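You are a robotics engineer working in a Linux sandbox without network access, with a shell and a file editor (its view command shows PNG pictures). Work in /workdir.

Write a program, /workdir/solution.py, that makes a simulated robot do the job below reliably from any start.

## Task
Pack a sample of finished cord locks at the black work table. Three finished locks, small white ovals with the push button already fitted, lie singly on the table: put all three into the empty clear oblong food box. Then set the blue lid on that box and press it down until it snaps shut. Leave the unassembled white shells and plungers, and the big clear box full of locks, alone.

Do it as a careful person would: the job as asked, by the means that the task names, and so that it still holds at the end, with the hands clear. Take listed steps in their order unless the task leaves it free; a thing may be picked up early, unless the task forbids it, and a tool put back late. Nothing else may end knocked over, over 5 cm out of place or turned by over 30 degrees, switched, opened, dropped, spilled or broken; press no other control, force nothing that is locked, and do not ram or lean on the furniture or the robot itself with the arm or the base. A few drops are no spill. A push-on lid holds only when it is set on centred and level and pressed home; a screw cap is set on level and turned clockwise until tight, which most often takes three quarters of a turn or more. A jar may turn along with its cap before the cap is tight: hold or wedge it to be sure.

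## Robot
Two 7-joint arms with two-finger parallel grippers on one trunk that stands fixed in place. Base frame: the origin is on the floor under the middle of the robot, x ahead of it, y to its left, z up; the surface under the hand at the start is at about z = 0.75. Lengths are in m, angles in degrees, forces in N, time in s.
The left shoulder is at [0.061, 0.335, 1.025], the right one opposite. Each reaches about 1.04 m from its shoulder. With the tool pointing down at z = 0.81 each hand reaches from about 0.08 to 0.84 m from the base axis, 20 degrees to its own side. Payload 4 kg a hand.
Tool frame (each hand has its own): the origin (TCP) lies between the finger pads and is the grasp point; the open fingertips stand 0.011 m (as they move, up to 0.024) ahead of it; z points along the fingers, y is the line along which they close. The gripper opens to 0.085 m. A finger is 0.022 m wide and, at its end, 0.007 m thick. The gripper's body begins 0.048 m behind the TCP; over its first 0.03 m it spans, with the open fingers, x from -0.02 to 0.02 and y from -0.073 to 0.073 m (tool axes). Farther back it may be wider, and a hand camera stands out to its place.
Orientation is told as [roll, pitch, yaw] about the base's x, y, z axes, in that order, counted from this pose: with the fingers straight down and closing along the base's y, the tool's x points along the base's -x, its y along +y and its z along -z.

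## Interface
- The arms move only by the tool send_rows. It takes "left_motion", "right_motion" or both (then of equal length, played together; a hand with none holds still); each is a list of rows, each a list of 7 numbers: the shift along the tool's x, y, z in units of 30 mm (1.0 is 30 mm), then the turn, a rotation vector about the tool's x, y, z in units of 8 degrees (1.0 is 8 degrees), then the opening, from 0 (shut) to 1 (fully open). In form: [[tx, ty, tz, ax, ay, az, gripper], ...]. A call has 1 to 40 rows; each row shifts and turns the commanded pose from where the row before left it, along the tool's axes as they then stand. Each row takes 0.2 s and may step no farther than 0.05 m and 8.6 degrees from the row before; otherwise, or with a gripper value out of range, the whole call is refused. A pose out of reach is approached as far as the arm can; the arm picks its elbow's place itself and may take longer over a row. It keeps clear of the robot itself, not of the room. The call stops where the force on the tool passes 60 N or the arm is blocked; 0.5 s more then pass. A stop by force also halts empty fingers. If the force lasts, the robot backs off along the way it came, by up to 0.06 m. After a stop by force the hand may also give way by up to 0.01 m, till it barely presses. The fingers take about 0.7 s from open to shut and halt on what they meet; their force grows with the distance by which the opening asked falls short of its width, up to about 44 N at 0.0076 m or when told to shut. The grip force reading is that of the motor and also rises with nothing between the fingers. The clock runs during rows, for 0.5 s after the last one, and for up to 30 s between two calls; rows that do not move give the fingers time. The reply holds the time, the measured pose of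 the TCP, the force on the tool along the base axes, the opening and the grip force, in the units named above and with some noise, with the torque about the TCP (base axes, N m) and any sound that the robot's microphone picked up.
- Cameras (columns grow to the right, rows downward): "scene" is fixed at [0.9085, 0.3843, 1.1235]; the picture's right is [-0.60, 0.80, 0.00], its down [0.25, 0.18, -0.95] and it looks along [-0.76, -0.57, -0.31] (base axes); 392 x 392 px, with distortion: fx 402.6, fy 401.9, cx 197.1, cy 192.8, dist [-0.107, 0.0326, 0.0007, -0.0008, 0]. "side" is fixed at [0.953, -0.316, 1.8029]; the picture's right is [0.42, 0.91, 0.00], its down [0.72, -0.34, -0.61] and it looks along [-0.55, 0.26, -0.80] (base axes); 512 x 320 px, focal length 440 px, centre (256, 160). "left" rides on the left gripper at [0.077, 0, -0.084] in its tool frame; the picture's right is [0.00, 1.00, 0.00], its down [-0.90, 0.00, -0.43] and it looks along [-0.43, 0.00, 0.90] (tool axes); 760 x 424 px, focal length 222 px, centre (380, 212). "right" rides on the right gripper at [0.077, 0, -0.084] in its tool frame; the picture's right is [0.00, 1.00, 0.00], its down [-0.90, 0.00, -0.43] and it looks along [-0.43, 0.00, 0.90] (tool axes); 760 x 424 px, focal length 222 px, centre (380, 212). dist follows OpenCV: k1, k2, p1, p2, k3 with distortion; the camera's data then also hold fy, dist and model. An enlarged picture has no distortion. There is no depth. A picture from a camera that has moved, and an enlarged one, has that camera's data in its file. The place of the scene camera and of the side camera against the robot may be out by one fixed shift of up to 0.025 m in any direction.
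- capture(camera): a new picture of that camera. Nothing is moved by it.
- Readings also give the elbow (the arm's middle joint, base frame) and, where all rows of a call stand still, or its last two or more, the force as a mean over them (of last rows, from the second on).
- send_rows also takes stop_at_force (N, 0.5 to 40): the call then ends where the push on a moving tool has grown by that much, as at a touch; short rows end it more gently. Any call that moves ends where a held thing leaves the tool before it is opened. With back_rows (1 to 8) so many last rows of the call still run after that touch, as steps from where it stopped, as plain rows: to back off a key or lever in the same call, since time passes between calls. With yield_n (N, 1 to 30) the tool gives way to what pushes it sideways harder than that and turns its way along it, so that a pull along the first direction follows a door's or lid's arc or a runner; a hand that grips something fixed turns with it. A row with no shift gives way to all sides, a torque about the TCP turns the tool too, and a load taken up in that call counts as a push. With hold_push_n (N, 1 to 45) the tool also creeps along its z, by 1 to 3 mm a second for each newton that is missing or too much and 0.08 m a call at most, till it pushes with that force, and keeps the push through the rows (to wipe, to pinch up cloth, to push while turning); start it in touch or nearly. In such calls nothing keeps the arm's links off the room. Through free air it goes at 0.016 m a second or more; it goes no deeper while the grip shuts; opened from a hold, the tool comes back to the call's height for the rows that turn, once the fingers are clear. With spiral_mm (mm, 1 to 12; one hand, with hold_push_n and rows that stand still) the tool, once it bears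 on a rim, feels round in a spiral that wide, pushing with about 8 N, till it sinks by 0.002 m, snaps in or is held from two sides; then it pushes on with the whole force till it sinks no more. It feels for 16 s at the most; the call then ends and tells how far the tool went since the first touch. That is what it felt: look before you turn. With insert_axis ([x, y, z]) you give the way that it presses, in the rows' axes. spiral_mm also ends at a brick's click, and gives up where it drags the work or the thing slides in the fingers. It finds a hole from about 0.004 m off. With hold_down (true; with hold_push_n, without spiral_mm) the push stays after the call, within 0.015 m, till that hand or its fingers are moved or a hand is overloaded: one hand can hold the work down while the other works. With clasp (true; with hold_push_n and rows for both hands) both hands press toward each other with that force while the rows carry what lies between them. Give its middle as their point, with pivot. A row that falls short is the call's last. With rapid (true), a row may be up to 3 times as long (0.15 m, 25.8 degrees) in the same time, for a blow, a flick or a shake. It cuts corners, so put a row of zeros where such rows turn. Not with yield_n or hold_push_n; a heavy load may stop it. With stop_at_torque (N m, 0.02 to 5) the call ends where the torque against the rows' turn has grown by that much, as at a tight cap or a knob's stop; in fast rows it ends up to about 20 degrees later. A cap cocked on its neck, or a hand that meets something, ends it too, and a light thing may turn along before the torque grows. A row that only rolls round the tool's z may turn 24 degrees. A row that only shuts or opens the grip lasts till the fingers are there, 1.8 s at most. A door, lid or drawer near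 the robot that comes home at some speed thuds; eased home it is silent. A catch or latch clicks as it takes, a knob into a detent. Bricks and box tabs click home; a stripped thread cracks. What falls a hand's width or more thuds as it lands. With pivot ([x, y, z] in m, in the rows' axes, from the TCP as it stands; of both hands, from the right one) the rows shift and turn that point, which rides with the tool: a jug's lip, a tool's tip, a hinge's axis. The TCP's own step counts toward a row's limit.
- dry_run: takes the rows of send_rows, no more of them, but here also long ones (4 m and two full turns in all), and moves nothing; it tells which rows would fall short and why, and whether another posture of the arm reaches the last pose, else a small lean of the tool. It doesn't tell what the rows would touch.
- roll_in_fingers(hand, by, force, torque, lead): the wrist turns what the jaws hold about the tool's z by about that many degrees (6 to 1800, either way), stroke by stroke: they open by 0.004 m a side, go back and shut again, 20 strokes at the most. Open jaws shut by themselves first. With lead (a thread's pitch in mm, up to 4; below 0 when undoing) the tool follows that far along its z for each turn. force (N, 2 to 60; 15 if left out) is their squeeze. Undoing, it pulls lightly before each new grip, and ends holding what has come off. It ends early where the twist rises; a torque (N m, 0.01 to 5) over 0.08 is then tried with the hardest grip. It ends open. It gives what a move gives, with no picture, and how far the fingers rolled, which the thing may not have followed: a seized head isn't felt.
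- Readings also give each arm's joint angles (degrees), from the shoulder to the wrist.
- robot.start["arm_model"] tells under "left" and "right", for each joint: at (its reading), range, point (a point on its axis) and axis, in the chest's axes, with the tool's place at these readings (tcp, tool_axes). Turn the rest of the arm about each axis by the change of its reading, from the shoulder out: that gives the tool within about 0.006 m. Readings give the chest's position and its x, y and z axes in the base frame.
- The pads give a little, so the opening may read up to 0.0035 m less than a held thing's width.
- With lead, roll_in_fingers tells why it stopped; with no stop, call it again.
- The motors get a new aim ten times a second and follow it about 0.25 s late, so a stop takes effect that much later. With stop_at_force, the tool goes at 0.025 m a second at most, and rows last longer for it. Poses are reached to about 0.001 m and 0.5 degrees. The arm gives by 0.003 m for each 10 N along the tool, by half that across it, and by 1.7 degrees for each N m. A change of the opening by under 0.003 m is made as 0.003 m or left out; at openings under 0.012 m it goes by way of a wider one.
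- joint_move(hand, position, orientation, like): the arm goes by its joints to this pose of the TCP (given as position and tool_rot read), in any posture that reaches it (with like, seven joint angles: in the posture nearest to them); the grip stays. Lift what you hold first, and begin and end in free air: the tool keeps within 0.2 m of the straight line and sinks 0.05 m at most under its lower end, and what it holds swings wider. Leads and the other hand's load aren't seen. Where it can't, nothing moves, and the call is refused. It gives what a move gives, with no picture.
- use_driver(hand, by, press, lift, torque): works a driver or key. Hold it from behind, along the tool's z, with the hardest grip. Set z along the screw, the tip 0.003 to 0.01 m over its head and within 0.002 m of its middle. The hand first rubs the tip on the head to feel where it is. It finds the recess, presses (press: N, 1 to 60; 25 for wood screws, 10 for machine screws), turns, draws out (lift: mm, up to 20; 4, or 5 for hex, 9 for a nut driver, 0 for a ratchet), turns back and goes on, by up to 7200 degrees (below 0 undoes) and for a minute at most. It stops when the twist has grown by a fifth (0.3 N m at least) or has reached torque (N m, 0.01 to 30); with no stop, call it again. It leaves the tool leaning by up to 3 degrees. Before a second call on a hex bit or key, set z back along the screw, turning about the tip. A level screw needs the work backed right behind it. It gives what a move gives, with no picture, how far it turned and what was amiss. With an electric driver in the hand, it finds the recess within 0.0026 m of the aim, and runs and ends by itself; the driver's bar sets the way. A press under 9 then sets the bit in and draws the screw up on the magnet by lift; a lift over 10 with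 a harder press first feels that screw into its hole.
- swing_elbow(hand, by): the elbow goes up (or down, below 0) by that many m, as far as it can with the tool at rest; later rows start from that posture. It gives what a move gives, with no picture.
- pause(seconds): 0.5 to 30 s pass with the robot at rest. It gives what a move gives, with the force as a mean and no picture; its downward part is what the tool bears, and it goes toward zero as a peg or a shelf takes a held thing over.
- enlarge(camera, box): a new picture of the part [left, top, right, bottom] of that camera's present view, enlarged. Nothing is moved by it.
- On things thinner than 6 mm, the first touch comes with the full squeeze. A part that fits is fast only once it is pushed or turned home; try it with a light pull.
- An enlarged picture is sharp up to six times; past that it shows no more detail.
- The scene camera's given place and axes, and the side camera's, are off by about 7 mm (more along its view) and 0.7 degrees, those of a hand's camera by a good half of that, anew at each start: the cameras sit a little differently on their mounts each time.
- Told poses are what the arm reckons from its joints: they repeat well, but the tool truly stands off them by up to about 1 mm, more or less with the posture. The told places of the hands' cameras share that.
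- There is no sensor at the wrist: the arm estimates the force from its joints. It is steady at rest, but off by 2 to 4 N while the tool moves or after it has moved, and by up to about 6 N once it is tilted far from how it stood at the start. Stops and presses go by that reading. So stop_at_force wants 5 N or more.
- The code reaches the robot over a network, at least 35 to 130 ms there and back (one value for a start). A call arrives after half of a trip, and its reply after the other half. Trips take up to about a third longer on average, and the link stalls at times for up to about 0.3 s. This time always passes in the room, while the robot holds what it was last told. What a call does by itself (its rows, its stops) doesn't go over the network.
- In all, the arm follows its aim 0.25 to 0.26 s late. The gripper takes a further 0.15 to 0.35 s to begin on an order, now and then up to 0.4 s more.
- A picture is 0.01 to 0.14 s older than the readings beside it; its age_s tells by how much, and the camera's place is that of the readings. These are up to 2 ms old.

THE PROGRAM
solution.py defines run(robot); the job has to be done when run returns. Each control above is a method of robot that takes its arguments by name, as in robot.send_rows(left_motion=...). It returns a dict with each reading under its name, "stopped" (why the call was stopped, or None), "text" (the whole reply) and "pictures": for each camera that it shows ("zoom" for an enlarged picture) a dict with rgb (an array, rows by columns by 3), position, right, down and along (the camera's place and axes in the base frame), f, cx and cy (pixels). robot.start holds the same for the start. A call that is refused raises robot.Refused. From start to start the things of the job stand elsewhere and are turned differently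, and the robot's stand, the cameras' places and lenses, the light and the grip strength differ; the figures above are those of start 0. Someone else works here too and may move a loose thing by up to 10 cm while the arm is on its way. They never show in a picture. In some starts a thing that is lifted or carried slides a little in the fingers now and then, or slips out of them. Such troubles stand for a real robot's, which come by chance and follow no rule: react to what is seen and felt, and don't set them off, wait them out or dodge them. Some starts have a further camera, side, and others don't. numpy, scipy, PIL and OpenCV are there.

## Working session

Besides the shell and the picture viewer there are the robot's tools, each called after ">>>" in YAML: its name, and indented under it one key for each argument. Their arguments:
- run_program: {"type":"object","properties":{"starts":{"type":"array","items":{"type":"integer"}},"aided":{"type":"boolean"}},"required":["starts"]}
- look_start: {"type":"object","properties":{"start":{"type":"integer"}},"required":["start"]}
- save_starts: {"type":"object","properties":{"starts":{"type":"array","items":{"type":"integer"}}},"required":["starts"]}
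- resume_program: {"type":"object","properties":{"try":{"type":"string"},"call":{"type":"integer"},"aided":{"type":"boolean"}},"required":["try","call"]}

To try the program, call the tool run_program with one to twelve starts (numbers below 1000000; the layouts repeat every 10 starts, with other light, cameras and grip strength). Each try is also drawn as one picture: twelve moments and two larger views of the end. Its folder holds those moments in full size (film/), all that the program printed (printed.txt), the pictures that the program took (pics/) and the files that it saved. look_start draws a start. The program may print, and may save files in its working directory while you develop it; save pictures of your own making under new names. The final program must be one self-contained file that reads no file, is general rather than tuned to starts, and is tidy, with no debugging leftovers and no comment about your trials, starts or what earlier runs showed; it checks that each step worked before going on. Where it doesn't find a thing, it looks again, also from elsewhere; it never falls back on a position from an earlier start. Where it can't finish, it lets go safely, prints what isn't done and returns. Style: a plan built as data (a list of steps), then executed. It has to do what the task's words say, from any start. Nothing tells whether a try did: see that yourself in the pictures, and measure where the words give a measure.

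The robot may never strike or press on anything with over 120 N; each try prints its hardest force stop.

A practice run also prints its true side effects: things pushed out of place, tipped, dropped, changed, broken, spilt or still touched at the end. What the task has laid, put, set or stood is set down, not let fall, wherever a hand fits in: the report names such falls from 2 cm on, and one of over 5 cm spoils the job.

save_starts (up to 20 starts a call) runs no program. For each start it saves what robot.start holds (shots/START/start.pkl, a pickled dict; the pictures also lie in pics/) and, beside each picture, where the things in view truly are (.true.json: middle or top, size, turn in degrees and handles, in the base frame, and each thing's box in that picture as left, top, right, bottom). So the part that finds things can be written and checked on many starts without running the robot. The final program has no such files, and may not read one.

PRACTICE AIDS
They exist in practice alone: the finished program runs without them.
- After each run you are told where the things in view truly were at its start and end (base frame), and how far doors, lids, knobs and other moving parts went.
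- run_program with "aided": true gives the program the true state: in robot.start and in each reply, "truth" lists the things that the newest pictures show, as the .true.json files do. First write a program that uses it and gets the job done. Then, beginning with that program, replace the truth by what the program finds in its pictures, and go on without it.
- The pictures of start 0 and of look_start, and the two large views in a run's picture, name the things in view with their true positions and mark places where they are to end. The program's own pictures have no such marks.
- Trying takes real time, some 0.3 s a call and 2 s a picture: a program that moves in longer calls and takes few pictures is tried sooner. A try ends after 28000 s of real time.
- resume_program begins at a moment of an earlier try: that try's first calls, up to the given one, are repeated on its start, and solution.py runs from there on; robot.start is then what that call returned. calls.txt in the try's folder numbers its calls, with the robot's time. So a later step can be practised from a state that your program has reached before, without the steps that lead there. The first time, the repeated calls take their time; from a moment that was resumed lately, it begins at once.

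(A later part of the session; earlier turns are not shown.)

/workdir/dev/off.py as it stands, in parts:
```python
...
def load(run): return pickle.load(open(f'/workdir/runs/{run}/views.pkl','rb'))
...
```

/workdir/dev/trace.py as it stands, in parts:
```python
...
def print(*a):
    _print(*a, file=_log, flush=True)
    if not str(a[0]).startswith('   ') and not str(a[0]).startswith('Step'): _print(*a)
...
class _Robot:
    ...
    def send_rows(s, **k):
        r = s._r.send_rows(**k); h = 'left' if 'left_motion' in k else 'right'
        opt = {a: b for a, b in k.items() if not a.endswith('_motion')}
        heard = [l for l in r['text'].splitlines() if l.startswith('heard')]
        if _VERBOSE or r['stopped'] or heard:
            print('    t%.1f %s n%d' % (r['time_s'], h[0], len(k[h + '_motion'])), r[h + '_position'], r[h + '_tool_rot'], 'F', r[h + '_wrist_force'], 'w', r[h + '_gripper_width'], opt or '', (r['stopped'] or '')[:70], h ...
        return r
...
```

```bash
cd /workdir && sed -n 800,1200p dev/sol.py
```

```text
        for yaw in (first, first + 90):
            try:
                self.look_into_box(self.hand.easy_yaw(yaw, 110))
            except Setback:
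                self.find_box()
                self.look_into_box(self.hand.easy_yaw(yaw, 110))
            if len(self.packed) >= number:
                return True
        if self.none_lie_flat:
            self.note_packed(self.find_blobs(self.box.place)[0])
        return len(self.packed) >= number

    def find_blobs(self, place):
        """Light things near there that, unlike glare, stay put in three views; and the last one."""
        hand = self.hand_for(place, self.box.place)
        middle, seen = np.array([*place[:2], self.table + 0.014]), []
        for aside in (0.06, -0.06, 0):
            hand.aim(middle, hand.side * 25, 0.27, aside)
            view = hand.look(middle, 0.13)
            blobs = spot_blobs(view, middle, 0.14)
            seen.append([blob.place for blob in blobs])
        return [blob for blob in blobs if all(among(blob.place, places) for places in seen)], view

    def follow_leads(self):
        """Look closely at each lead till one is a finished lock; returns it and that view."""
        while self.leads:
            self.leads.sort(key=lambda lead: lead[1] * self.hand.side < 0)
            lead = self.leads.pop(0)
            hand = self.hand_for(lead, self.box.place)
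            hand.aim(lead, hand.side * 25, 0.21)
            view = hand.look(lead, 0.06)
            locks = spot_locks(view, lead, 0.025, close=True)
            if locks:
                return locks[0], view
            self.dismissed.append(lead)
        return None

    def find_lock(self):
        found = self.follow_leads()
        if found:
            return found
        for view, middle in self.scout(self.losses[-1] if self.losses else None):
            locks = spot_locks(view, middle + LOCK_MIDDLE * UP, (0.35, 0.45), close=False)
            self.leads = [place for place, _ in locks
                          if min(hand.stretch(place) for hand in self.hands) < REACH
                          and not self.in_box(place) and not among(place, self.dismissed)]
            del self.leads[LOCKS - len(self.packed):]
            found = self.follow_leads()
            if found:
                return found
        self.dismissed, self.none_lie_flat = [], bool(self.losses)
        for loss in reversed(self.losses):
            blobs, view = self.find_blobs(loss)
            blobs = [blob for blob in blobs if not self.in_box(blob.place)]
            if blobs:
                return min(blobs, key=lambda blob: apart(blob.place, loss)), view
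        raise Setback("no further finished lock is to be seen")

    def lock_grasp(self, lock, view):
        """A grasp with bare table under the fingers, and where to come down clear of the box.

        The shell is rounded, so the fingertips take its ends level and right down on the table.
        To make room the hand may twist, keep to one side or come in from ahead or behind; only
        as a last resort does it close across the lock's button.
        """
        def lightness(points):
            return sample(view.rgb, view.pixels(points)[None]).max(-1)

        def grid(xs, ys, z):
            return np.array([[x, side * y, z] for x in xs for y in ys for side in (1, -1)])

        def overlap(pose):
            return max(0.0, MM - BOX.gap(self.box, pose.carry(knuckles)).min())

        def poses(twist, aside, ahead):
            tool = pointing_down(lock.place, self.hand.easy_yaw(lock.yaw + twist))
            tool = tool.at_height(self.table + FINGERTIP - 0.0005).moved(y=aside)
            return tool.moved(x=np.clip(ahead, -0.003, 0.003)), tool.moved(x=ahead)

        def cost(choice):
            twist, aside, ahead = choice
            grasp, entry = poses(*choice)
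            clutter = np.mean(lightness(entry.carry(tips)) > 1.6 * bare_table)
            awkward = twists[twist] + abs(aside) / 0.01 + abs(ahead) / 0.03
            return overlap(entry) / 0.003 + overlap(grasp) / 0.006 + 25 * clutter + awkward

        tips = grid(np.linspace(-0.012, 0.012, 7), (0.019, 0.0225, 0.026), 0.02)
        knuckles = grid((-0.015, 0.015), np.linspace(0, 0.054, 5), 0)
        around = [lock.turned(z=angle).carry([0.022, 0, 0]) for angle in range(0, 360, 10)]
        bare_table = np.percentile(lightness(around), 30)
        twists = {0: 0, 20: 1, -20: 1, 90: 5}
        choices = product(twists, (0, 0.003, -0.003), np.arange(-6, 7) * 0.004)
        return poses(*min(choices, key=cost))

    def pick_lock(self, lock, view):
        hand = self.hand
        grasp, entry = self.lock_grasp(lock, view)
        hand.opening = 0.037
        hand.reach(entry.at_height(self.travel_height))
        expect(hand.feel_to(entry) < 0.03, "something is in the fingers' way")
        if hand.reading["stopped"]:
            hand.move(hand.pose.moved(z=-MM))
        if apart(entry.place, grasp.place) > MM:
            hand.feel_to(grasp.at_height(hand.pose.place[2]))
        hand.grip(0.012)
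        expect(0.016 < hand.width < 0.028, "the fingers missed the lock")
        hand.held_width, self.taken_from = 0.015, hand.pose
        hand.move(entry.at_height(self.travel_height), step=0.02)

    def place_lock(self):
        hand = self.hand
        slot = max(SLOTS, key=lambda s: min((apart(s, other) for other in self.packed), default=1))

        def goal():
            """Leaning toward the box's middle keeps the knuckles off the rim."""
            spot = self.box.moved(*slot, -BOX_DEPTH - 0.001).turned(y=-6 * np.sign(slot[0]))
            across = hand.easy_yaw(self.box.yaw + 90, 90) - self.box.yaw
            return spot @ pointing_down(FINGERTIP * UP, across)

        self.watch_box(lambda: hand.reach(goal().at_height(self.travel_height)))
        hand.reach(goal().at_height(self.travel_height - 0.02))
        expect(hand.feel_to(goal()) < 0.018, "the lock met something on its way into the box")
        hand.grip(hand.width + 0.008)
        hand.rise_to(self.travel_height)

    def pack_lock(self, number):
        if len(self.packed) >= number:
            return
        lock, view = self.find_lock()
        try:
            self.pick_lock(lock, view)
            self.place_lock()
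        except Setback:
            self.losses.append(self.hand.pose.place)
            raise

    # ------------------------------------------------------------ the lid

    def measure_lid(self, rough):
        """The lid's full pose from two close views, or None if it is not about there."""
        hand = self.hand_for(rough.place, self.box.place)
        hand.opening = FULL_OPENING
        views, blobs = [], []
        for aside in (0.06, -0.06):
            hand.aim(rough.place, hand.easy_yaw(rough.yaw, 100), 0.23, aside)
            views.append(hand.look(rough.place, 0.125))
            blobs.append(spot_lid(views[-1], rough.place, 0.2))
            if not blobs[-1]:
                return None
        middle = crossing([view.camera.place for view in views], [blob.place for blob in blobs])
        for roll, pitch in ((0, 0), (25, 0), (-25, 0), (0, 20), (0, -20)):
            guess = Pose(middle, blobs[0].axes).turned(roll, pitch).moved(z=-0.009)
            lid, agreement = fit(LID, views, guess, (20, 20, 20, 25, 25, 15), (20, 12, 6, 3, 1.5))
            if agreement > 0.7:
                return lid
        return None

    def find_lid(self):
        lid = self.lid and self.measure_lid(self.lid)
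        views = self.scout(self.lid.place if self.lid else None)
        while not lid:
            view, middle = next(views, (None, None))
            expect(view, "the lid is nowhere to be seen")
            rough = spot_lid(view, middle + 0.017 * UP, (0.35, 0.45))
            lid = rough and self.measure_lid(rough)
        self.lid = lid.facing(self.lid.yaw) if self.lid else lid
        if self.lid_on_table() and self.lid.axes[2, 0] < -0.02:     # the tab props its end up
            self.lid = self.lid.turned(z=180)

    def lid_on_table(self):
        return self.lid.place[2] < self.table + 0.009

    def lid_on_seat(self):
        return abs(self.box.local(self.lid.place)[2] + LID_SEAT) < 0.003 and self.lid.tilt < 1.5

    def lid_is_seated(self):
        self.find_lid()
        return self.lid_on_seat()

    def seat(self):
        """The box's frame, turned so that its x is where the held lid's tab is to go."""
        hand = self.hand
        yaw = hand.easy_yaw(self.box.yaw, np.clip(hand.side * hand.yaw, 70, 210))
        return self.box.facing(yaw + 180)

    def lid_side(self):
        """The side of the lid that is to lie away from the fingers."""
        def merit(side):
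            points = (self.lid @ lid_grasp(side)).carry(GRIPPER)
            off_box = np.maximum(BOX.gap(self.box, points), self.box.local(points)[:, 2])
            room = min(off_box.min(), points[:, 2].min() - self.table)
            uphill = -side * self.lid.axes[2, 1] > 0.1
            homeward = side * self.box.facing(self.lid.yaw).local(home.place)[1] < 0
            return min(room, -0.005), side != self.missed_side, min(room, 0.002), uphill, homeward

        home = self.box_home or self.box
        return max((1, -1), key=merit)

    def see_lid(self, side, guess, slack):
        """The lid's pose, from a hand that is at its ridge."""
        ridge = Pose(np.array([0, -side * LID_RIDGE, LID_RECESS]))
        lid, agreement = fit(LID, [self.hand.look()], guess, slack, (14, 7, 3, 1.5), ridge)
        expect(agreement > 0.6, "the lid is not where it was")
        return lid

    def pinch_lid(self, side):
        """The ridge is low, so the fingers go right down; a lid that may rock is pressed less."""
        hand, self.missed_side = self.hand, side
        above = (self.lid @ lid_grasp(side)).moved(z=-0.04)
        hand.opening = 0.026
        hand.reach(above.at_height(max(self.travel_height, above.place[2])))
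        expect(hand.feel_to(above.moved(z=0.028)) < 0.004, "something is in the fingers' way")
        self.lid = self.see_lid(side, self.lid, (3, 3, 2, 2, 2, 2))
        for depth in (0.004, 0.005) if self.lid_on_table() else (0.002, 0.003, 0.004):
            short = hand.feel_to((self.lid @ lid_grasp(side)).moved(z=depth))
            expect(short < depth + 0.003, "the fingers did not get astride the lid's ridge")
            hand.grip(0.0)
            if 0.008 < hand.width < 0.015:
                hand.held_width, self.taken_from, self.missed_side = 0.006, hand.pose, None
                return
            hand.grip(0.026)
        raise Setback("the fingers missed the lid's ridge")

    def bring_lid(self, goal, held, step=0.03):
        """Move the lid, whose pose in the tool's frame is `held`."""
        self.hand.reach(goal @ held.inverse(), step=step, about=held.place)

    def lift_lid(self, side):
        """Take it up level, and out from under the box's rim if it lies that close."""
        height = max(self.box.place[2] + HOVER, self.lid.place[2] + 0.02)
        place = self.lid.at_height(height).place
        gaps = BOX.gap(self.box, self.lid.carry(LID.rings[0]))
        if self.lid.place[2] < self.table + 0.045 and gaps.min() < 0.012:
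            away = BOX.outward(self.box, place)
            place += 0.022 * away / (np.linalg.norm(away) + 1e-9)
        self.bring_lid(Pose(place, turn(z=self.lid.yaw)), lid_grasp(side).inverse(), step=0.012)

    def hook_lid(self, side):
        """Bring the held lid over the box and hook it on; False if it was stopped by a touch."""
        hand, held = self.hand, lid_grasp(side).inverse()
        hover = (-0.035, side * 0.015, HOVER)
        self.watch_box(lambda: self.bring_lid(self.seat().moved(*hover), held), -side * 0.12)
        held = hand.pose.inverse() @ self.see_lid(side, hand.pose @ held, (10, 1, 1.5, 5, 8, 3))
        seat = self.seat()
        start = seat @ hook_pose(side, *HOOK[0][1:])
        self.bring_lid(start.moved(z=0.012), held)
        self.bring_lid(start, held)
        stages = np.vstack([np.linspace(a[1:], b[1:], b[0] + 1)[1:]
                            for a, b in zip(HOOK, HOOK[1:])])
        poses = [seat @ hook_pose(side, *stage) @ held.inverse() for stage in stages]
        return hand.follow(poses, rest=0, stop_at_force=TOUCH)

    def set_lid(self):
        self.find_lid()
        hand, side = self.hand, self.lid_side()
        self.pinch_lid(side)
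        try:
            self.lift_lid(side)
            if not self.hook_lid(side):
                hand.rise_to(self.travel_height + 0.01)
                expect(self.hook_lid(side), "the lid caught on the rim")
            hand.grip(0.026)
        finally:
            self.box_home = self.box_home or self.box
            if not hand.held_width:
                self.lid = hand.pose @ lid_grasp(side).inverse()
        hand.rise_to(self.travel_height + 0.02)

    def lid_home(self):
        """Where the seated lid would be if the box had not moved."""
        return (self.box_home or self.box).facing(self.lid.yaw).at_height(self.lid.place[2])

    def box_is_home(self):
        return self.lid.near(self.lid_home(), 0.03, 20)

    def slide_box_home(self):
        """If the lid has shoved the box aside, draw it back by the lid."""
        if self.box_is_home():
            return
        self.reseat_lid()
        hand = self.hand
        self.pinch_lid(self.lid_side())
        try:
            self.bring_lid(self.lid_home(), hand.pose.inverse() @ self.lid, step=0.006)
        finally:
            hand.grip(0.026)
        hand.rise_to(self.travel_height + 0.02)
        self.box, self.lid = self.box_home, self.lid_home()
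        self.find_lid()

    def reseat_lid(self):
        if not self.lid_is_seated():
            self.set_lid()
            expect(self.lid_is_seated(), "the lid is not on its seat")

    def snapped(self):
        return any("snap" in sound for hand in self.hands for sound in hand.sounds)

    def press_lid(self):
        if not self.lid_on_seat():
            self.reseat_lid()
        hand = self.hand
        hand.opening = 0.0
        for along, force in ((0, 30), (0.04, 40), (-0.04, 40)):
            top = pointing_down(self.lid.carry([along, 0, LID_RECESS + FINGERTIP]),
                                hand.easy_yaw(self.lid.yaw, 100))
            hand.reach(top.moved(z=-0.02))
            short = hand.feel_to(top.moved(z=0.008), 0.001)
            expect(0.002 < short < 0.011, "the lid's top is not where it was")
            hand.follow([], rest=12, hold_push_n=force)
            hand.rise_to(self.travel_height + 0.03)
            if self.snapped():
                return

    def lid_is_shut(self):
        return self.lid_is_seated() and self.snapped()


# ---------------------------------------------------------------- the plan

class Step(NamedTuple):
    what: str
    act: Callable
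    worked: Callable
    tries: int


PLAN = [
    Step("find the food box", Job.find_box, partial(Job.box_holds, number=0), 3),
    *[Step(f"put lock {number} of {LOCKS} into the box", partial(Job.pack_lock, number=number),
           partial(Job.box_holds, number=number), 7) for number in range(1, LOCKS + 1)],
    Step("set the lid on the box", Job.set_lid, Job.lid_is_seated, 14),
    Step("see that the box is still in its place", Job.slide_box_home, Job.box_is_home, 4),
    Step("press the lid shut", Job.press_lid, Job.lid_is_shut, 5),
]


def attempt(job, action):
    try:
        if job.box_lost:
            job.find_box()
        return action(job)
    except Setback as setback:
        print(f"  Setback: {setback}.")
        job.let_go()
        return False


def run(robot):
    job = Job(robot)
    for done, step in enumerate(PLAN):
        print(f"Step: {step.what}.")
        for _ in range(step.tries):
            attempt(job, step.act)
            if attempt(job, step.worked):
                break
        else:
            print("Not done: " + "; ".join(left.what for left in PLAN[done:]) + ".")
            break
    else:
        print("Done: the locks are in the box and its lid has snapped shut.")
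    job.clear()
```

```bash
cd /workdir && cat build.sh dev/trace.py dev/drop.py dev/cfg.py dev/res.py; ls runs/040_start60 runs/040_start63; ls runs | tail -5
```

```text
#!/bin/bash
cd /workdir
if [ "$1" = final ]; then cp dev/sol.py solution.py; else cat dev/sol.py dev/trace.py "$@" > solution.py; fi
mkdir -p /tmp/chk && cd /tmp/chk && cp /workdir/solution.py . && python3 -c "import solution" && echo built


# ======== dev tracing (not part of the final program)
import time as _t, pickle as _pk
np.set_printoptions(precision=4, suppress=True, linewidth=200)
_log = open('trace.txt', 'w'); _print = print
def print(*a):
    _print(*a, file=_log, flush=True)
    if not str(a[0]).startswith('   ') and not str(a[0]).startswith('Step'): _print(*a)
_TR = {'truth': None, 'views': []}
def _fmt(p):
    if p is None: return 'None'
    v = turn_vector(turn(z=-p.yaw) @ p.axes)
    return '%s yaw %.1f roll %.1f pitch %.1f' % (p.place, p.yaw, v[0], v[1])
def _true(*names):
    return [(o['name'][:8], o['centre'], o.get('yaw'), o.get('tilt')) for o in (_TR['truth'] or []) if o['name'] in names]
class _Robot:
    def __init__(s, r): s._r = r; s.start = r.start; s.Refused = r.Refused
    def send_rows(s, **k):
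        r = s._r.send_rows(**k); h = 'left' if 'left_motion' in k else 'right'
        opt = {a: b for a, b in k.items() if not a.endswith('_motion')}
        heard = [l for l in r['text'].splitlines() if l.startswith('heard')]
        if _VERBOSE or r['stopped'] or heard:
            print('    t%.1f %s n%d' % (r['time_s'], h[0], len(k[h + '_motion'])), r[h + '_position'], r[h + '_tool_rot'], 'F', r[h + '_wrist_force'], 'w', r[h + '_gripper_width'], opt or '', (r['stopped'] or '')[:70], heard or '')
        return r
    def capture(s, **k): r = s._r.capture(**k); _TR['truth'] = r.get('truth'); return r
    def enlarge(s, **k): r = s._r.enlarge(**k); _TR['truth'] = r.get('truth'); return r
_VERBOSE = True
def _wrap(owner, name, after):
    f = getattr(owner, name)
    def g(*a, **k):
        r = f(*a, **k); after(r, *a, **k); return r
    setattr(owner, name, g)
_wrap(Job, 'calibrate', lambda r, j, h: print('   calib', h.name, h.mount.place * 1000, turn_vector(h.mount.axes), 'box', _fmt(j.box), _true('lidded box')))
_wrap(Job, 'watch_box', lambda r, j, *a, **k: print('   box', _fmt(j.box), _true('lidded box')))
_wrap(Job, 'look_into_box', lambda r, j, y: print('   packed', np.round(j.packed, 3).tolist(), _true('finished cord lock')))
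_wrap(Job, 'lock_grasp', lambda r, j, l, v: print('   lock', _fmt(l), 'grasp yaw %.0f' % yaw_of(r[0].axes @ DOWN), 'entry', r[1].place - l.place, _true('finished cord lock')))
_wrap(Job, 'find_lid', lambda r, j: print('   lid', _fmt(j.lid), _true('lid', 'lidded box')))
_wrap(Job, 'see_lid', lambda r, j, s, g, k: print('   see_lid', s, 'rel', _fmt(lid_grasp(s) @ j.hand.pose.inverse() @ r), 'world', _fmt(r), 'guess', _fmt(g), _true('lid')))
_wrap(Hand, 'feel_to', lambda r, h, g, *a: print('   felt %.1f mm short' % (r * 1000), 't', h.reading['time_s'], h.pose.place, h.reading[h.name + '_wrist_force']))
_wrap(Hand, 'grip', lambda r, h, o: print('   grip %.3f ->' % o, h.width, h.reading[h.name + '_grip_force'], h.reading[h.name + '_wrist_force']))
def _keep(r, h, *a, **k):
    _TR['views'].append(dict(rgb=r.rgb.astype(np.uint8), told=tuple(r.told), camera=tuple(r.camera), f=r.f, centre=r.centre, gap=r.finger_gap, tool=tuple(h.pose), hand=h.name, t=h.reading['time_s'], truth=_TR['truth']))
_wrap(Hand, 'look', _keep)
_run = run
def run(robot):
    try: _run(_Robot(robot))
    finally: _pk.dump(_TR['views'], open('views.pkl', 'wb'))
_fit = fit
def fit(shape, views, *a, **k):
    r = _fit(shape, views, *a, **k); print('     fit', 'box' if shape is BOX else 'lid', len(views), '%.2f' % r[1]); return r
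_wrap(Job, 'find_blobs', lambda r, j, p: print('   blobs near', p, [_fmt(b) for b in r[0]], _true('finished cord lock')))

# ======== dev: let go of held things on purpose, to practise the recovery
_D = {'rng': None, 'left': {'lid': _LID_DROPS, 'lock': _LOCK_DROPS}, 'way': None, 'job': None}
_send = _Robot.send_rows
def _drop_send(s, **k):
    job = _D['job']; h = job.hand
    if _D['rng'] is None: _D['rng'] = np.random.default_rng(int(s.start['pictures']['scene']['rgb'].astype(int).sum()) + _SEED)
    key = h and h.name + '_motion'
    kind = h and key in k and {0.006: 'lid', 0.015: 'lock'}.get(h.held_width)
    if not kind:
        _D['way'] = None
    elif _D['left'][kind] > 0:
        rows = np.array(k[key]); way = np.cumsum(np.linalg.norm(rows[:, :3], axis=1) * 0.03)
        if _D['way'] is None:
            far = apart(h.pose.place if kind == 'lock' else job.lid.place, job.box.place)
            _D['way'] = _D['rng'].uniform(0.03 if far < 0.04 else 0.08, 0.07 + far + (0.07 if far < 0.04 else 0.02))
        if way[-1] > _D['way']:
            at = int(np.argmax(way > _D['way'])); rows = rows[:at + 3]; shut = rows[0, 6]
            rows[at:, 6] = (h.width + 0.012) / 0.085; _D['left'][kind] -= 1; _D['way'] = None
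            _send(s, **{key: rows.tolist()}); print('  DROPPED', kind)
            return _send(s, **{key: [[0] * 6 + [shut]] * 3})
        _D['way'] -= way[-1]
    return _send(s, **k)
_Robot.send_rows = _drop_send
_wrap(Job, '__init__', lambda r, j, robot: _D.update(job=j))
if _LOCK_DROPS == 0: PLAN[1:4] = []
if _LID_DROPS == 0: PLAN[4:] = []
_LID_DROPS, _LOCK_DROPS, _SEED = 2, 2, 5

# ======== dev: resume helpers
def resumed(robot, opening=0.0):
    r = _Robot(robot)
    a = robot.capture(camera='right'); b = robot.capture(camera='left')
    st = dict(robot.pause(seconds=0.5)); st['pictures'] = {**a['pictures'], **b['pictures']}; r.start = st
    job = Job(r)
    for h in job.hands:
        h.opening = min(h.width, 0.085) if h.width > 0.03 else opening
        if h.side * h.yaw < -45: h.yaw += 360 * h.side
    return r, job
def truth(robot, name, cam='left'):
    for c in (cam, 'scene'):
        t = [o for o in robot.capture(camera=c).get('truth') or [] if o['name'] == name]
        if t: return t[0]
def prime(job, mounts, box):
    for h in job.hands:
        if h.name in mounts: h.mount = ORIGIN.nudged(np.array(mounts[h.name], float)); h.calibrated = True
    job.box = Pose(np.array(box[:3]), turn(z=box[3])); job.hand = job.hands[1]
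KNOWN = {8: ({'left': [2.938, -1.4056, 2.5378, -0.1732, 0.101, 0.1652]}, [0.5072, -0.0608, 0.8117, 166.2], [0.5168, -0.0411, 0.8079, -17.5]),
         2: ({'left': [-3.3677, -3.5165, 0.4971, -0.1016, -0.2367, -0.3614]}, [0.4984, -0.0049, 0.8113, 87.9], [0.5727, 0.1023, 0.7646, -67]),
         9: ({'left': [0.8749, -0.4738, 2.3951, -0.3391, -0.1731, 0.1545]}, [0.3313, 0.0071, 0.8115, 25.1], [0.292, 0.104, 0.75, -146])}
def known(job):
    p = truth(job.hands[1].robot, 'lidded box')['centre']
    k = min(KNOWN, key=lambda k: apart(KNOWN[k][1], p)); m, b, l = KNOWN[k]
    prime(job, m, b); job.lid = Pose(np.array(l[:3]), turn(z=l[3]))
runs/040_start60:
calls.txt
film
film.png
pics
printed.txt
solution.py
trace.txt
views.pkl

runs/040_start63:
calls.txt
film
film.png
pics
printed.txt
solution.py
trace.txt
views.pkl
040_start64
040_start65
040_start66
040_start68
040_start69
```

```bash
cd /workdir && wc -l runs/040_start60/trace.txt && grep -n "reach" runs/040_start60/trace.txt | head -5; grep -n -i "set the lid" runs/040_start60/trace.txt; tail -n 5 runs/040_start60/calls.txt | cut -c1-200
```

```text
371 runs/040_start60/trace.txt
137:  Setback: the place is out of the arm's reach.
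150:  Setback: the place is out of the arm's reach.
163:  Setback: the place is out of the arm's reach.
184:  Setback: the place is out of the arm's reach.
197:  Setback: the place is out of the arm's reach.
118:Step: set the lid on the box.
369:Not done: set the lid on the box; see that the box is still in its place; press the lid shut.
288 325.7 s enlarge
289 326.4 s send_rows
290 326.5 s enlarge
291 330.1 s send_rows
292 331.3 s send_rows
```

```bash
cd /workdir && sed -n 95,165p runs/040_start60/trace.txt | cut -c1-220; sed -n 95,125p runs/040_start60/calls.txt
```

```text
    t146.6 r n10 [0.4298, -0.1762, 0.8807] [0.0, 0.0, -25.3] F [0.9, -1.5, -1.2] w 0.0237   
   lock [ 0.381  -0.1523  0.7536] yaw -48.0 roll 0.0 pitch 0.0 grasp yaw -68 entry [ 0.006  -0.0148  0.0201] [('finished', [0.402, -0.104, 0.758], -170.0, 90), ('finished', [0.381, -0.151, 0.754], -136.0, 90), ('finished
    t149.7 r n8 [0.3867, -0.1671, 0.8709] [0.1, 0.1, -68.0] F [1.4, 2.1, -1.2] w 0.0368   
    t155.4 r n26 [0.3871, -0.1677, 0.7736] [0.1, 0.1, -67.9] F [0.4, 2.4, -1.3] w 0.0368 {'stop_at_force': 6.0}  
   felt 0.6 mm short t 155.4 [ 0.3871 -0.1677  0.7736] [0.4, 2.4, -1.3]
    t158.0 r n10 [0.3824, -0.1552, 0.7736] [0.1, 0.1, -67.9] F [0.9, 0.9, -1.8] w 0.0368 {'stop_at_force': 6.0}  
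   felt 0.3 mm short t 158.0 [ 0.3824 -0.1552  0.7736] [0.9, 0.9, -1.8]
    t159.6 r n3 [0.3824, -0.1554, 0.774] [-0.1, -0.2, -68.0] F [0.3, 0.3, -0.5] w 0.0231   
   grip 0.012 -> 0.0231 25.3 [0.3, 0.3, -0.5]
    t161.6 r n7 [0.3864, -0.1669, 0.8691] [-0.1, -0.2, -67.9] F [-0.4, 1.2, -2.3] w 0.0231   
    t163.0 r n4 [0.3663, -0.1081, 0.8714] [-6.2, 0.1, -80.7] F [0.8, -0.8, -1.5] w 0.0231   
     fit box 1 1.00
   box [ 0.3777 -0.0877  0.8106] yaw 11.7 roll -0.0 pitch -0.0 [('lidded b', [0.378, -0.087, 0.78], -168.0, 0)]
    t164.3 r n3 [0.3642, -0.1054, 0.85] [-5.7, 0.1, -78.4] F [1.8, 2.0, -1.1] w 0.0231   
    t168.8 r n21 [0.3638, -0.105, 0.7795] [-6.3, 0.2, -77.9] F [-0.4, 0.6, 1.2] w 0.0231 {'stop_at_force': 6.0} stopped in row 19 (right hand): the force on the tool changed by as mu 
   felt 2.5 mm short t 168.8 [ 0.3638 -0.105   0.7795] [-0.4, 0.6, 1.2]
    t170.4 r n3 [0.3638, -0.105, 0.7795] [-6.3, 0.2, -77.9] F [0.4, 0.5, 0.8] w 0.0312   
   grip 0.031 -> 0.0312 0.1 [0.4, 0.5, 0.8]
    t172.2 r n6 [0.3638, -0.1057, 0.8695] [-6.3, 0.2, -77.9] F [1.2, -0.2, 0.4] w 0.0312   
    t173.5 r n4 [0.3886, -0.1377, 0.927] [0.0, -0.2, -77.9] F [0.2, 1.0, -0.6] w 0.0312   
     fit box 1 1.00
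   box [ 0.3786 -0.0876  0.8106] yaw 12.0 roll -0.0 pitch -0.0 [('lidded b', [0.379, -0.087, 0.78], -168.0, 0)]
   packed [[0.02, -0.018, -0.053], [-0.019, -0.011, -0.053], [-0.02, 0.02, -0.053]] [('finished', [0.402, -0.099, 0.758], -167.0, 90), ('finished', [0.363, -0.101, 0.758], -147.0, 90), ('finished', [0.356, -0.072, 0.758]
Step: set the lid on the box.
    t178.2 r n10 [0.3984, -0.1369, 1.0059] [0.3, -0.2, -20.1] F [1.3, 0.3, -0.5] w 0.0852   
    t180.1 r n12 [0.4624, -0.0351, 0.9575] [-0.1, 0.0, -56.2] F [1.2, 1.0, -1.0] w 0.0852   
    t180.9 r n7 [0.4621, -0.0351, 0.9577] [0.2, 0.4, -56.6] F [0.9, 0.4, -0.9] w 0.0852   
     fit lid 2 0.00
     fit lid 2 0.00
     fit lid 2 0.00
     fit lid 2 0.00
     fit lid 2 0.00
    t183.8 r n10 [0.5019, -0.1487, 1.0065] [0.4, 0.1, -110.1] F [2.1, 0.9, -2.1] w 0.0852   
    t186.6 r n11 [0.3943, -0.3996, 1.006] [-0.2, 0.0, -49.9] F [-0.3, 0.4, -1.4] w 0.0852   
    t189.7 r n12 [0.2747, -0.065, 1.0057] [0.0, 0.0, -120.0] F [3.3, 0.9, -1.2] w 0.0852   
    t192.8 r n12 [0.4488, -0.292, 1.0057] [0.1, -0.1, 170.0] F [3.1, -0.1, -2.0] w 0.0852   
    t196.1 r n16 [0.506, -0.0404, 0.9334] [-0.1, 0.5, -111.6] F [-0.6, -1.2, -2.4] w 0.0852   
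    t197.0 r n6 [0.4969, -0.0369, 0.9319] [-0.2, 0.9, -110.1] F [1.5, 0.1, -1.7] w 0.0852   
     fit lid 2 0.96
   lid [0.4595 0.1193 0.7538] yaw -90.1 roll -3.2 pitch -3.3 [('lidded b', [0.379, -0.087, 0.78], -168.0, 0), ('lid', [0.46, 0.121, 0.763], 90.0, 3)]
    t198.8 r n24 [0.497, -0.0352, 0.9318] [-0.3, 1.0, -112.1] F [1.8, -1.1, -1.1] w 0.026   
    t199.6 r n24 [0.497, -0.0351, 0.9309] [0.2, 1.2, -113.6] F [1.2, 0.9, -1.0] w 0.026   
  Setback: the place is out of the arm's reach.
    t201.2 r n3 [0.497, -0.0352, 0.931] [0.2, 1.2, -113.6] F [1.4, 1.1, -1.3] w 0.038   
   grip 0.038 -> 0.038 0.1 [1.4, 1.1, -1.3]
    t202.5 r n6 [0.4986, -0.0343, 0.9311] [0.0, 1.6, -113.6] F [0.6, 2.2, -3.1] w 0.0852   
    t203.4 r n6 [0.4976, -0.0342, 0.9311] [0.0, 1.6, -113.6] F [0.8, 2.2, -3.4] w 0.0852   
     fit lid 2 0.97
   lid [0.4596 0.1193 0.755 ] yaw -89.9 roll -0.5 pitch -3.4 [('lidded b', [0.379, -0.087, 0.78], -168.0, 0), ('lid', [0.46, 0.121, 0.763], 90.0, 3)]
    t204.3 r n6 [0.4985, -0.0332, 0.9312] [0.0, 1.6, -113.6] F [1.5, 1.7, -2.9] w 0.0852   
    t205.2 r n6 [0.4987, -0.0322, 0.9313] [0.0, 1.6, -113.6] F [2.1, 1.5, -2.6] w 0.0852   
     fit lid 2 0.96
   lid [0.4596 0.1194 0.7551] yaw -89.9 roll -0.6 pitch -3.4 [('lidded b', [0.379, -0.087, 0.78], -168.0, 0), ('lid', [0.46, 0.121, 0.763], 90.0, 3)]
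    t206.6 r n23 [0.4988, -0.0321, 0.9305] [0.0, 1.6, -114.5] F [0.4, 2.0, -1.9] w 0.0264   
    t207.4 r n23 [0.4997, -0.0323, 0.9304] [-0.2, 2.0, -115.5] F [-0.5, 1.3, -1.6] w 0.0264   
  Setback: the place is out of the arm's reach.
    t208.9 r n3 [0.4996, -0.0322, 0.9304] [-0.2, 2.0, -115.5] F [-0.5, 1.4, -1.5] w 0.0384   
   grip 0.038 -> 0.0384 0.2 [-0.5, 1.4, -1.5]
    t210.3 r n6 [0.5004, -0.0316, 0.9304] [-0.2, 2.0, -115.5] F [0.3, 2.5, -0.6] w 0.0848   
    t211.2 r n6 [0.4993, -0.0304, 0.9307] [-0.2, 2.0, -115.5] F [0.7, 1.9, -0.4] w 0.0848   
     fit lid 2 0.97
   lid [0.4596 0.1193 0.7551] yaw -89.9 roll -0.7 pitch -3.6 [('lidded b', [0.379, -0.087, 0.78], -168.0, 0), ('lid', [0.46, 0.121, 0.763], 90.0, 3)]
    t212.1 r n6 [0.5013, -0.0304, 0.9302] [0.1, 2.2, -115.2] F [0.4, 1.0, -1.1] w 0.0848   
    t212.9 r n6 [0.5001, -0.0301, 0.9305] [0.1, 2.2, -115.2] F [1.7, 0.4, -0.5] w 0.0848   
     fit lid 2 0.99
   lid [0.4596 0.1193 0.7548] yaw -89.8 roll -0.8 pitch -3.7 [('lidded b', [0.379, -0.087, 0.78], -168.0, 0), ('lid', [0.46, 0.121, 0.763], 90.0, 3)]
    t214.4 r n23 [0.5008, -0.0294, 0.9302] [-0.1, 2.5, -116.8] F [1.1, 1.0, 0.4] w 0.026   
    t215.2 r n23 [0.5007, -0.0284, 0.9293] [-0.1, 2.5, -118.3] F [-1.7, 0.2, 0.9] w 0.026   
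  Setback: the place is out of the arm's reach.
    t216.8 r n3 [0.5007, -0.0283, 0.9293] [-0.1, 2.5, -118.3] F [-1.4, 0.2, 0.7] w 0.038   
   grip 0.038 -> 0.038 0.1 [-1.4, 0.2, 0.7]
95 196.1 s send_rows
96 196.2 s enlarge
97 197.0 s send_rows
98 197.1 s enlarge
99 198.8 s send_rows
100 199.6 s send_rows
101 201.2 s send_rows
102 202.5 s send_rows
103 202.6 s enlarge
104 203.4 s send_rows
105 203.5 s enlarge
106 204.3 s send_rows
107 204.4 s enlarge
108 205.2 s send_rows
109 205.2 s enlarge
110 206.6 s send_rows
111 207.4 s send_rows
112 208.9 s send_rows
113 210.3 s send_rows
114 210.4 s enlarge
115 211.2 s send_rows
116 211.2 s enlarge
117 212.1 s send_rows
118 212.2 s enlarge
119 212.9 s send_rows
120 213.0 s enlarge
121 214.4 s send_rows
122 215.2 s send_rows
123 216.8 s send_rows
124 218.1 s send_rows
125 218.2 s enlarge
```

```bash
cd /workdir && cat > solution.py <<'EOF'
def run(robot):
    print(robot.start["text"])
    print({k: v for k, v in robot.start.items() if k not in ("text", "pictures", "arm_model")})
    print(robot.dry_run(right_motion=[[0, 0, 0, 0, 0, 0, 1]])["text"])
    r = robot.send_rows(right_motion=[[0, 0, -1, 0, 0, 0, 1]] * 2)
    print(r["text"])
EOF
```

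```text
(no output)
```

>>> resume_program:
  try: "runs/040_start60"
  call: 99

```text
start 60: the program ran to its end; ended at 200 s after 2 calls; force stops 0; side effects: none; picture: runs/041_start60/film.png
truly, at the start (base frame, m): finished cord lock middle [0.58, 0.03, 0.754], turned 90.0 degrees; lidded box middle [0.381, -0.09, 0.78], turned -170.0 degrees; finished cord lock middle [0.44, -0.23, 0.754], turned 90.0 degrees; finished cord lock middle [0.36, -0.21, 0.754], turned 90.0 degrees; cord lock button middle [0.447, -0.23, 0.754], slid to -0.0 (shut 0.0, open 0.004); lid middle [0.46, 0.121, 0.763], turned 90.0 degrees; cord lock button middle [0.587, 0.03, 0.754], slid to -0.0 (shut 0.0, open 0.004); cord lock button middle [0.367, -0.21, 0.754], slid to -0.0 (shut 0.0, open 0.004); bench scale tare button middle [0.584, -0.185, 0.769], slid to -0.0 (shut 0.0, open 0.002); work lamp middle [0.83, 0.011, 0.978], turned 0.0 degrees; spring stock bag middle [0.622, -0.445, 0.761]; parts scoop middle [0.648, -0.262, 0.771], turned -180.0 degrees; bench scale middle [0.67, -0.13, 0.759], turned -90.0 degrees; shell stock bag middle [0.619, -0.551, 0.766]
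truly, at the end (base frame, m): finished cord lock middle [0.402, -0.099, 0.758], turned -167.0 degrees; lidded box middle [0.379, -0.087, 0.78], turned -168.0 degrees; finished cord lock middle [0.363, -0.101, 0.758], turned -147.0 degrees; finished cord lock middle [0.356, -0.072, 0.758], turned 27.0 degrees; cord lock button middle [0.401, -0.092, 0.758], slid to -0.0 (shut 0.0, open 0.004); cord lock button middle [0.353, -0.066, 0.758], slid to -0.0 (shut 0.0, open 0.004); cord lock button middle [0.366, -0.106, 0.758], slid to -0.0 (shut 0.0, open 0.004); lid middle [0.46, 0.121, 0.763], turned 90.0 degrees; bench scale tare button middle [0.584, -0.185, 0.769], slid to -0.0 (shut 0.0, open 0.002); bench scale middle [0.67, -0.13, 0.759], turned -90.0 degrees; parts scoop middle [0.648, -0.262, 0.771], turned -180.0 degrees; work lamp middle [0.83, 0.011, 0.978], turned 0.0 degrees; work lamp switch middle [0.877, 0.083, 0.772], slid to -0.0 (shut 0.0, open 0.002)
truly, parts that move: cord lock button slides from 0 (shut) to 4 (open) mm: -0 at the start, -0 to -0 on the way, -0 at the end; bench scale tare button slides from 0 (shut) to 2 (open) mm: -0 at the start, -0 to -0 on the way, -0 at the end; work lamp switch slides from 0 (shut) to 2 (open) mm: -0 at the start, -0 to -0 on the way, -0 at the end
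]
right_wrist_force: [1.8, -1.1, -1.1]
right_moment: [0.12, 0.29, 0.0]
right_gripper_width: 0.026
right_grip_force: 0.0
right_joint angles: [175.4, -61.1, 94.2, 81.9, 60.7, 89.3, -8.3]
right_elbow: [0.4249, -0.347, 1.2341]
right hand out of reach, approached as far as the arm can: row 1 (row 1: joint 1 at its end (1 is at the shoulder); short by 0.007 m and 5.0 degrees)
right joints allow a turn about the tool's z of: [160.0, -180.0]
chest position: [-0.0001, 0.0001, 1.0248]
chest axes: [[1.0, 0.0, 0.0], [0.0, 1.0, 0.0], [0.0, 0.0, 1.0]]
{'stopped': None, 'time_s': 198.8, 'left_position': [0.331, 0.4206, 1.0499], 'left_tool_rot': [-0.1, 0.0, 44.8], 'left_wrist_force': [-1.2, 2.1, -2.0], 'left_moment': [-0.35, -0.09, -0.09], 'left_gripper_width': 0.0852, 'left_grip_force': 0.1, 'left_joint angles': [-37.3, -1.9, -17.7, 107.7, -0.7, 74.1, 155.0], 'left_elbow': [0.044, 0.325, 1.445], 'right_position': [0.497, -0.0354, 0.9316], 'right_tool_rot': [-0.3, 1.0, -112.1], 'right_wrist_force': [1.8, -1.1, -1.1], 'right_moment': [0.12, 0.29, 0.0], 'right_gripper_width': 0.026, 'right_grip_force': 0.0, 'right_joint angles': [175.4, -61.1, 94.2, 81.9, 60.7, 89.3, -8.3], 'right_elbow': [0.4249, -0.347, 1.2341], 'right hand out of reach, approached as far as the arm can': 'row 1 (row 1: joint 1 at its end (1 is at the shoulder); short by 0.007 m and 5.0 degrees)', "right joints allow a turn about the tool's z of": [160.0, -180.0], 'chest position': [-0.0001, 0.0001, 1.0248], 'chest axes': [[1.0, 0.0, 0.0], [0.0, 1.0, 0.0], [0.0, 0.0, 1.0]]}
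every row is in reach
time_s: 200.5
left_position: [0.331, 0.4206, 1.0499]
left_tool_rot: [-0.1, 0.0, 44.8]
left_wrist_force: [-1.4, 1.9, -1.7]
left_moment: [-0.29, -0.15, -0.12]
left_gripper_width: 0.0852
left_grip_force: 0.1
left_joint angles: [-37.3, -1.9, -17.7, 107.7, -0.7, 74.1, 155.0]
left_elbow: [0.044, 0.325, 1.445]
right_position: [0.4968, -0.0377, 0.9712]
right_tool_rot: [-0.1, 1.3, -112.0]
right_wrist_force: [1.0, 1.8, -1.0]
right_moment: [-0.2, 0.21, -0.01]
right_gripper_width: 0.0852
right_grip_force: 0.0
right_joint angles: [175.4, -56.3, 95.2, 78.5, 56.0, 90.8, -5.0]
right_elbow: [0.4061, -0.3462, 1.2639]
right hand out of reach, approached as far as the arm can: row 2 (row 2: joint 1 at its end (1 is at the shoulder); short by 0.02 m and 0.0 degrees)
right joints allow a turn about the tool's z of: [170.0, -180.0]
chest position: [-0.0001, 0.0001, 1.0248]
chest axes: [[1.0, 0.0, 0.0], [0.0, 1.0, 0.0], [0.0, 0.0, 1.0]]
```

```bash
cd /workdir && python3 -c "
import pickle
s=pickle.load(open('shots/0/start.pkl','rb'))
import pprint
for h in ('left','right'):
    m=s['arm_model'][h]
    pprint.pprint(m,width=200,compact=True)
for i in range(20):
    s=pickle.load(open('shots/%d/start.pkl'%i,'rb'))
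    print(i,s['left_joint angles'],s['right_joint angles'],s['left_position'],s['right_position'])
"; sed -n 1,95p runs/040_start60/trace.txt | grep -E "^    t[0-9.]+ r|Step|Setback|DROP" | cut -c1-90
```

```text
{'at': [10.43, 19.45, -27.74, 73.0, 8.94, 89.48, 143.08],
 'axis': [[0.0, 0.0, -1.0], [0.181, 0.9835, 0.0], [0.3276, -0.0603, 0.9429], [0.5918, 0.791, -0.155], [0.8001, -0.5998, -0.0063], [0.5999, 0.8001, 0.0004], [0.0025, -0.0013, -1.0]],
 'point': [[0.06, 0.33, -0.1284], [0.061, 0.3353, 0.0], [0.131, 0.3289, 0.1984], [0.1962, 0.3111, 0.3977], [0.3592, 0.1811, 0.3974], [0.4438, 0.1174, 0.3967], [0.4441, 0.117, 0.2293]],
 'range': [[-175.0, 175.0], [-126.0, 126.0], [-175.0, 175.0], [2.0, 145.0], [-175.0, 175.0], [-117.0, 117.0], [-175.0, 175.0]],
 'slides': [False, False, False, False, False, False, False],
 'tcp': [0.4445, 0.1169, 0.0872],
 'tool_axes': [[-1.0, -0.0011, -0.0025], [-0.0011, 1.0, -0.0013], [0.0025, -0.0013, -1.0]]}
{'at': [-38.83, 32.42, -75.19, 89.14, 31.48, 82.81, 141.81],
 'axis': [[0.0, 0.0, 1.0], [0.627, 0.779, 0.0], [-0.4177, 0.3362, -0.8441], [-0.4754, 0.7109, 0.5183], [-0.7805, -0.6127, 0.1245], [-0.6175, 0.7866, 0.0003], [-0.0004, -0.0007, 1.0]],
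 'point': [[0.06, -0.33, -0.1284], [0.0566, -0.3342, 0.0], [0.1405, -0.4099, 0.1776], [0.2253, -0.4761, 0.3585], [0.385, -0.3438, 0.3358], [0.4675, -0.2788, 0.3227], [0.4675, -0.2785, 0.1552]],
 'range': [[-175.0, 175.0], [-126.0, 126.0], [-175.0, 175.0], [2.0, 145.0], [-175.0, 175.0], [-117.0, 117.0], [-175.0, 175.0]],
 'slides': [False, False, False, False, False, False, False],
 'tcp': [0.4676, -0.2784, 0.0132],
 'tool_axes': [[-1.0, 0.001, -0.0004], [0.001, 1.0, 0.0007], [0.0004, 0.0007, -1.0]]}
0 [10.4, 19.5, -27.7, 73.0, 8.9, 89.5, 143.1] [-38.8, 32.4, -75.2, 89.1, 31.5, 82.8, 141.8] [0.4444, 0.117, 1.1121] [0.4677, -0.2783, 1.038]
1 [-9.6, 21.2, -31.3, 83.8, 11.1, 78.0, 157.7] [-34.0, 32.7, -71.9, 87.4, 31.2, 82.5, 140.7] [0.4883, 0.2384, 1.0447] [0.4771, -0.2601, 1.0352]
2 [134.4, -36.1, 75.2, 92.2, 35.0, 96.8, 122.2] [0.1, 21.4, -40.8, 81.6, 13.9, 82.1, 139.2] [0.3993, 0.2294, 1.1005] [0.4413, -0.1275, 1.0671]
3 [6.0, 21.6, -34.2, 80.8, 12.1, 81.2, 139.8] [-40.0, 24.3, -85.9, 84.8, 24.3, 93.0, 135.9] [0.4451, 0.115, 1.0613] [0.402, -0.2231, 1.121]
4 [-0.9, 21.2, -40.2, 85.8, 13.8, 78.2, 139.9] [-29.2, 27.6, -62.0, 84.2, 24.4, 82.6, 146.9] [0.4385, 0.1359, 1.0453] [0.4802, -0.2548, 1.0531]
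5 [3.9, 19.2, -34.7, 75.3, 10.8, 88.8, 142.7] [-32.8, 32.9, -70.4, 88.0, 31.1, 81.2, 140.4] [0.441, 0.1319, 1.1086] [0.4789, -0.2562, 1.0266]
6 [8.8, 18.8, -28.8, 71.2, 8.9, 92.2, 144.0] [-29.4, 30.3, -68.6, 79.5, 28.0, 88.6, 143.2] [0.4423, 0.1262, 1.128] [0.4846, -0.2465, 1.0769]
7 [7.8, 17.0, -26.5, 76.5, 7.4, 88.4, 146.5] [-23.6, 18.2, -60.2, 88.0, 15.9, 83.0, 142.7] [0.4375, 0.1405, 1.1096] [0.4171, -0.194, 1.0803]
8 [1.5, 16.7, -31.5, 86.0, 8.6, 79.8, 146.5] [-31.7, 33.1, -70.8, 85.9, 31.3, 83.1, 140.1] [0.4319, 0.1565, 1.0644] [0.4822, -0.2508, 1.0369]
9 [-5.6, 11.4, -31.4, 90.3, 6.0, 80.0, 153.7] [-14.9, 15.2, -47.5, 86.7, 11.3, 82.8, 147.0] [0.4133, 0.201, 1.0749] [0.4196, -0.1882, 1.0857]
10 [23.8, 23.3, -14.5, 75.7, 5.7, 81.8, 142.0] [-37.4, 34.5, -81.8, 81.4, 34.1, 92.4, 139.0] [0.4542, 0.0723, 1.0583] [0.4722, -0.2695, 1.0829]
11 [-20.0, 28.7, -54.3, 82.2, 23.3, 80.9, 145.4] [-20.7, 18.8, -58.0, 88.2, 16.1, 81.8, 141.9] [0.4953, 0.224, 1.0396] [0.4205, -0.1859, 1.0729]
12 [5.5, 12.1, -21.8, 80.3, 4.5, 88.4, 153.0] [-15.3, 17.0, -51.9, 81.2, 13.3, 88.2, 144.3] [0.4235, 0.179, 1.1186] [0.4232, -0.1792, 1.1106]
13 [5.5, 20.7, -31.9, 85.8, 11.1, 76.7, 141.7] [-42.1, 33.4, -77.6, 92.5, 32.9, 81.1, 141.2] [0.4416, 0.1278, 1.0387] [0.4599, -0.2895, 1.0251]
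14 [-6.6, 30.2, -42.5, 77.8, 20.2, 79.6, 144.5] [-21.9, 19.1, -59.3, 89.2, 16.5, 81.0, 141.5] [0.5141, 0.1756, 1.0263] [0.4193, -0.188, 1.0679]
15 [5.1, 16.9, -29.0, 80.0, 8.1, 85.1, 146.2] [-32.0, 34.1, -74.3, 83.4, 32.7, 86.8, 138.8] [0.4366, 0.1459, 1.0931] [0.4828, -0.2489, 1.0531]
16 [7.7, 20.3, -32.2, 73.7, 10.7, 88.9, 141.5] [-38.2, 18.8, -75.7, 87.0, 18.3, 88.1, 142.7] [0.4448, 0.117, 1.1061] [0.4028, -0.2226, 1.108]
17 [4.4, 21.0, -35.3, 80.9, 12.0, 81.8, 140.2] [-27.9, 30.4, -66.5, 80.3, 27.7, 86.9, 143.0] [0.4437, 0.1217, 1.066] [0.487, -0.2413, 1.0672]
18 [-2.3, 22.9, -44.4, 84.5, 16.1, 79.1, 137.1] [-42.4, 17.5, -77.6, 87.5, 17.1, 88.6, 145.1] [0.4415, 0.1286, 1.0475] [0.3966, -0.2332, 1.1134]
19 [-15.7, 17.6, -52.8, 82.8, 14.0, 86.4, 143.4] [-21.8, 18.2, -58.5, 87.7, 15.6, 82.7, 142.6] [0.4241, 0.1783, 1.0997] [0.419, -0.1901, 1.0788]
Step: find the food box.
    t5.4 r n8 [0.3984, -0.1371, 1.0063] [0.1, 0.1, -20.0] F [2.1, -0.3, 0.6] w 0.0852   
    t12.1 r n25 [0.3328, -0.082, 0.9763] [0.2, 0.1, 170.1] F [0.5, 0.4, -0.3] w 0.0852   
    t16.1 r n15 [0.3435, -0.1357, 0.9328] [-22.2, 0.1, -99.9] F [0.6, -0.2, -0.7] w 0.0852
    t18.5 r n8 [0.4054, -0.1467, 0.9335] [22.4, -0.2, -100.1] F [1.6, -1.7, -1.4] w 0.0852
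    t22.2 r n14 [0.4325, -0.1072, 0.9772] [0.1, 0.1, -20.1] F [0.5, 0.4, -1.0] w 0.0852   
    t24.0 r n4 [0.4301, -0.108, 0.9273] [0.1, 0.1, -20.1] F [0.6, 0.2, 0.6] w 0.0852   
Step: put lock 1 of 3 into the box.
    t27.8 r n5 [0.3981, -0.1373, 1.0054] [-0.1, -0.2, -19.6] F [1.2, 0.8, -0.5] w 0.0852  
    t32.4 r n6 [0.407, -0.2332, 0.8799] [0.1, 0.2, -25.1] F [2.3, -0.2, -1.7] w 0.0852   
    t35.1 r n6 [0.3609, -0.211, 0.8703] [0.1, -0.1, -0.4] F [2.7, 0.2, -1.0] w 0.0368   
    t40.9 r n26 [0.3583, -0.211, 0.7747] [-0.4, 0.0, 0.1] F [2.0, 0.4, -1.4] w 0.0368 {'st
    t42.5 r n3 [0.3584, -0.211, 0.7748] [-0.4, 0.0, 0.1] F [1.9, 0.4, -0.9] w 0.0241   
    t44.5 r n7 [0.3599, -0.2109, 0.8707] [0.2, 0.2, 0.0] F [1.7, -0.5, 0.1] w 0.0241   
    t47.6 r n13 [0.3681, -0.1071, 0.8702] [-5.9, 0.0, -80.1] F [0.4, 0.6, -2.5] w 0.0368  
  DROPPED lock
    t49.2 r n3 [0.3679, -0.1075, 0.8701] [-5.9, 0.0, -80.0] F [-0.5, 0.7, -1.8] w 0.0116  
  Setback: it slipped out of the fingers.
    t50.8 r n3 [0.3679, -0.1075, 0.8701] [-5.9, 0.0, -80.0] F [-0.4, 0.8, -2.0] w 0.0237  
    t52.2 r n4 [0.3902, -0.1425, 0.9268] [-0.3, -0.2, -80.0] F [1.0, 2.2, -1.5] w 0.0237  
Step: put lock 2 of 3 into the box.
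    t57.0 r n10 [0.4886, -0.253, 0.8798] [0.3, 0.1, -25.1] F [2.0, 1.2, -3.8] w 0.0237   
    t59.8 r n6 [0.4395, -0.2306, 0.8698] [-0.1, -0.3, -0.2] F [0.8, -0.9, -1.7] w 0.0368  
    t65.5 r n26 [0.4396, -0.2308, 0.7745] [-0.1, 0.1, 0.1] F [1.7, -1.0, -2.4] w 0.0368 {'
    t67.3 r n3 [0.4396, -0.2308, 0.7746] [-0.1, 0.1, 0.1] F [1.8, -1.0, -2.3] w 0.0241   
    t69.3 r n7 [0.439, -0.2307, 0.8704] [-0.1, 0.1, 0.1] F [1.7, 0.0, 0.0] w 0.0241   
    t71.3 r n7 [0.4154, -0.1487, 0.8705] [3.3, -1.8, -51.2] F [2.3, -0.1, 0.2] w 0.0356   
  DROPPED lock
    t72.8 r n3 [0.4152, -0.1488, 0.8704] [3.2, -1.8, -51.2] F [2.2, -0.2, -0.2] w 0.0116  
  Setback: it slipped out of the fingers.
    t74.6 r n3 [0.4151, -0.1488, 0.8704] [3.2, -1.7, -51.2] F [2.4, -0.3, -0.2] w 0.0237  
    t76.0 r n4 [0.4129, -0.1311, 0.9275] [0.2, -0.1, -51.2] F [1.5, 2.0, -0.9] w 0.0237   
    t81.6 r n14 [0.3415, -0.1233, 0.9263] [0.0, 0.1, -141.3] F [1.0, 1.4, -2.8] w 0.0237  
    t87.4 r n15 [0.3314, -0.4201, 1.0497] [-0.3, 0.0, -44.7] F [1.0, 1.7, -2.0] w 0.0237  
Step: put lock 3 of 3 into the box.
    t146.6 r n10 [0.4298, -0.1762, 0.8807] [0.0, 0.0, -25.3] F [0.9, -1.5, -1.2] w 0.0237 
```

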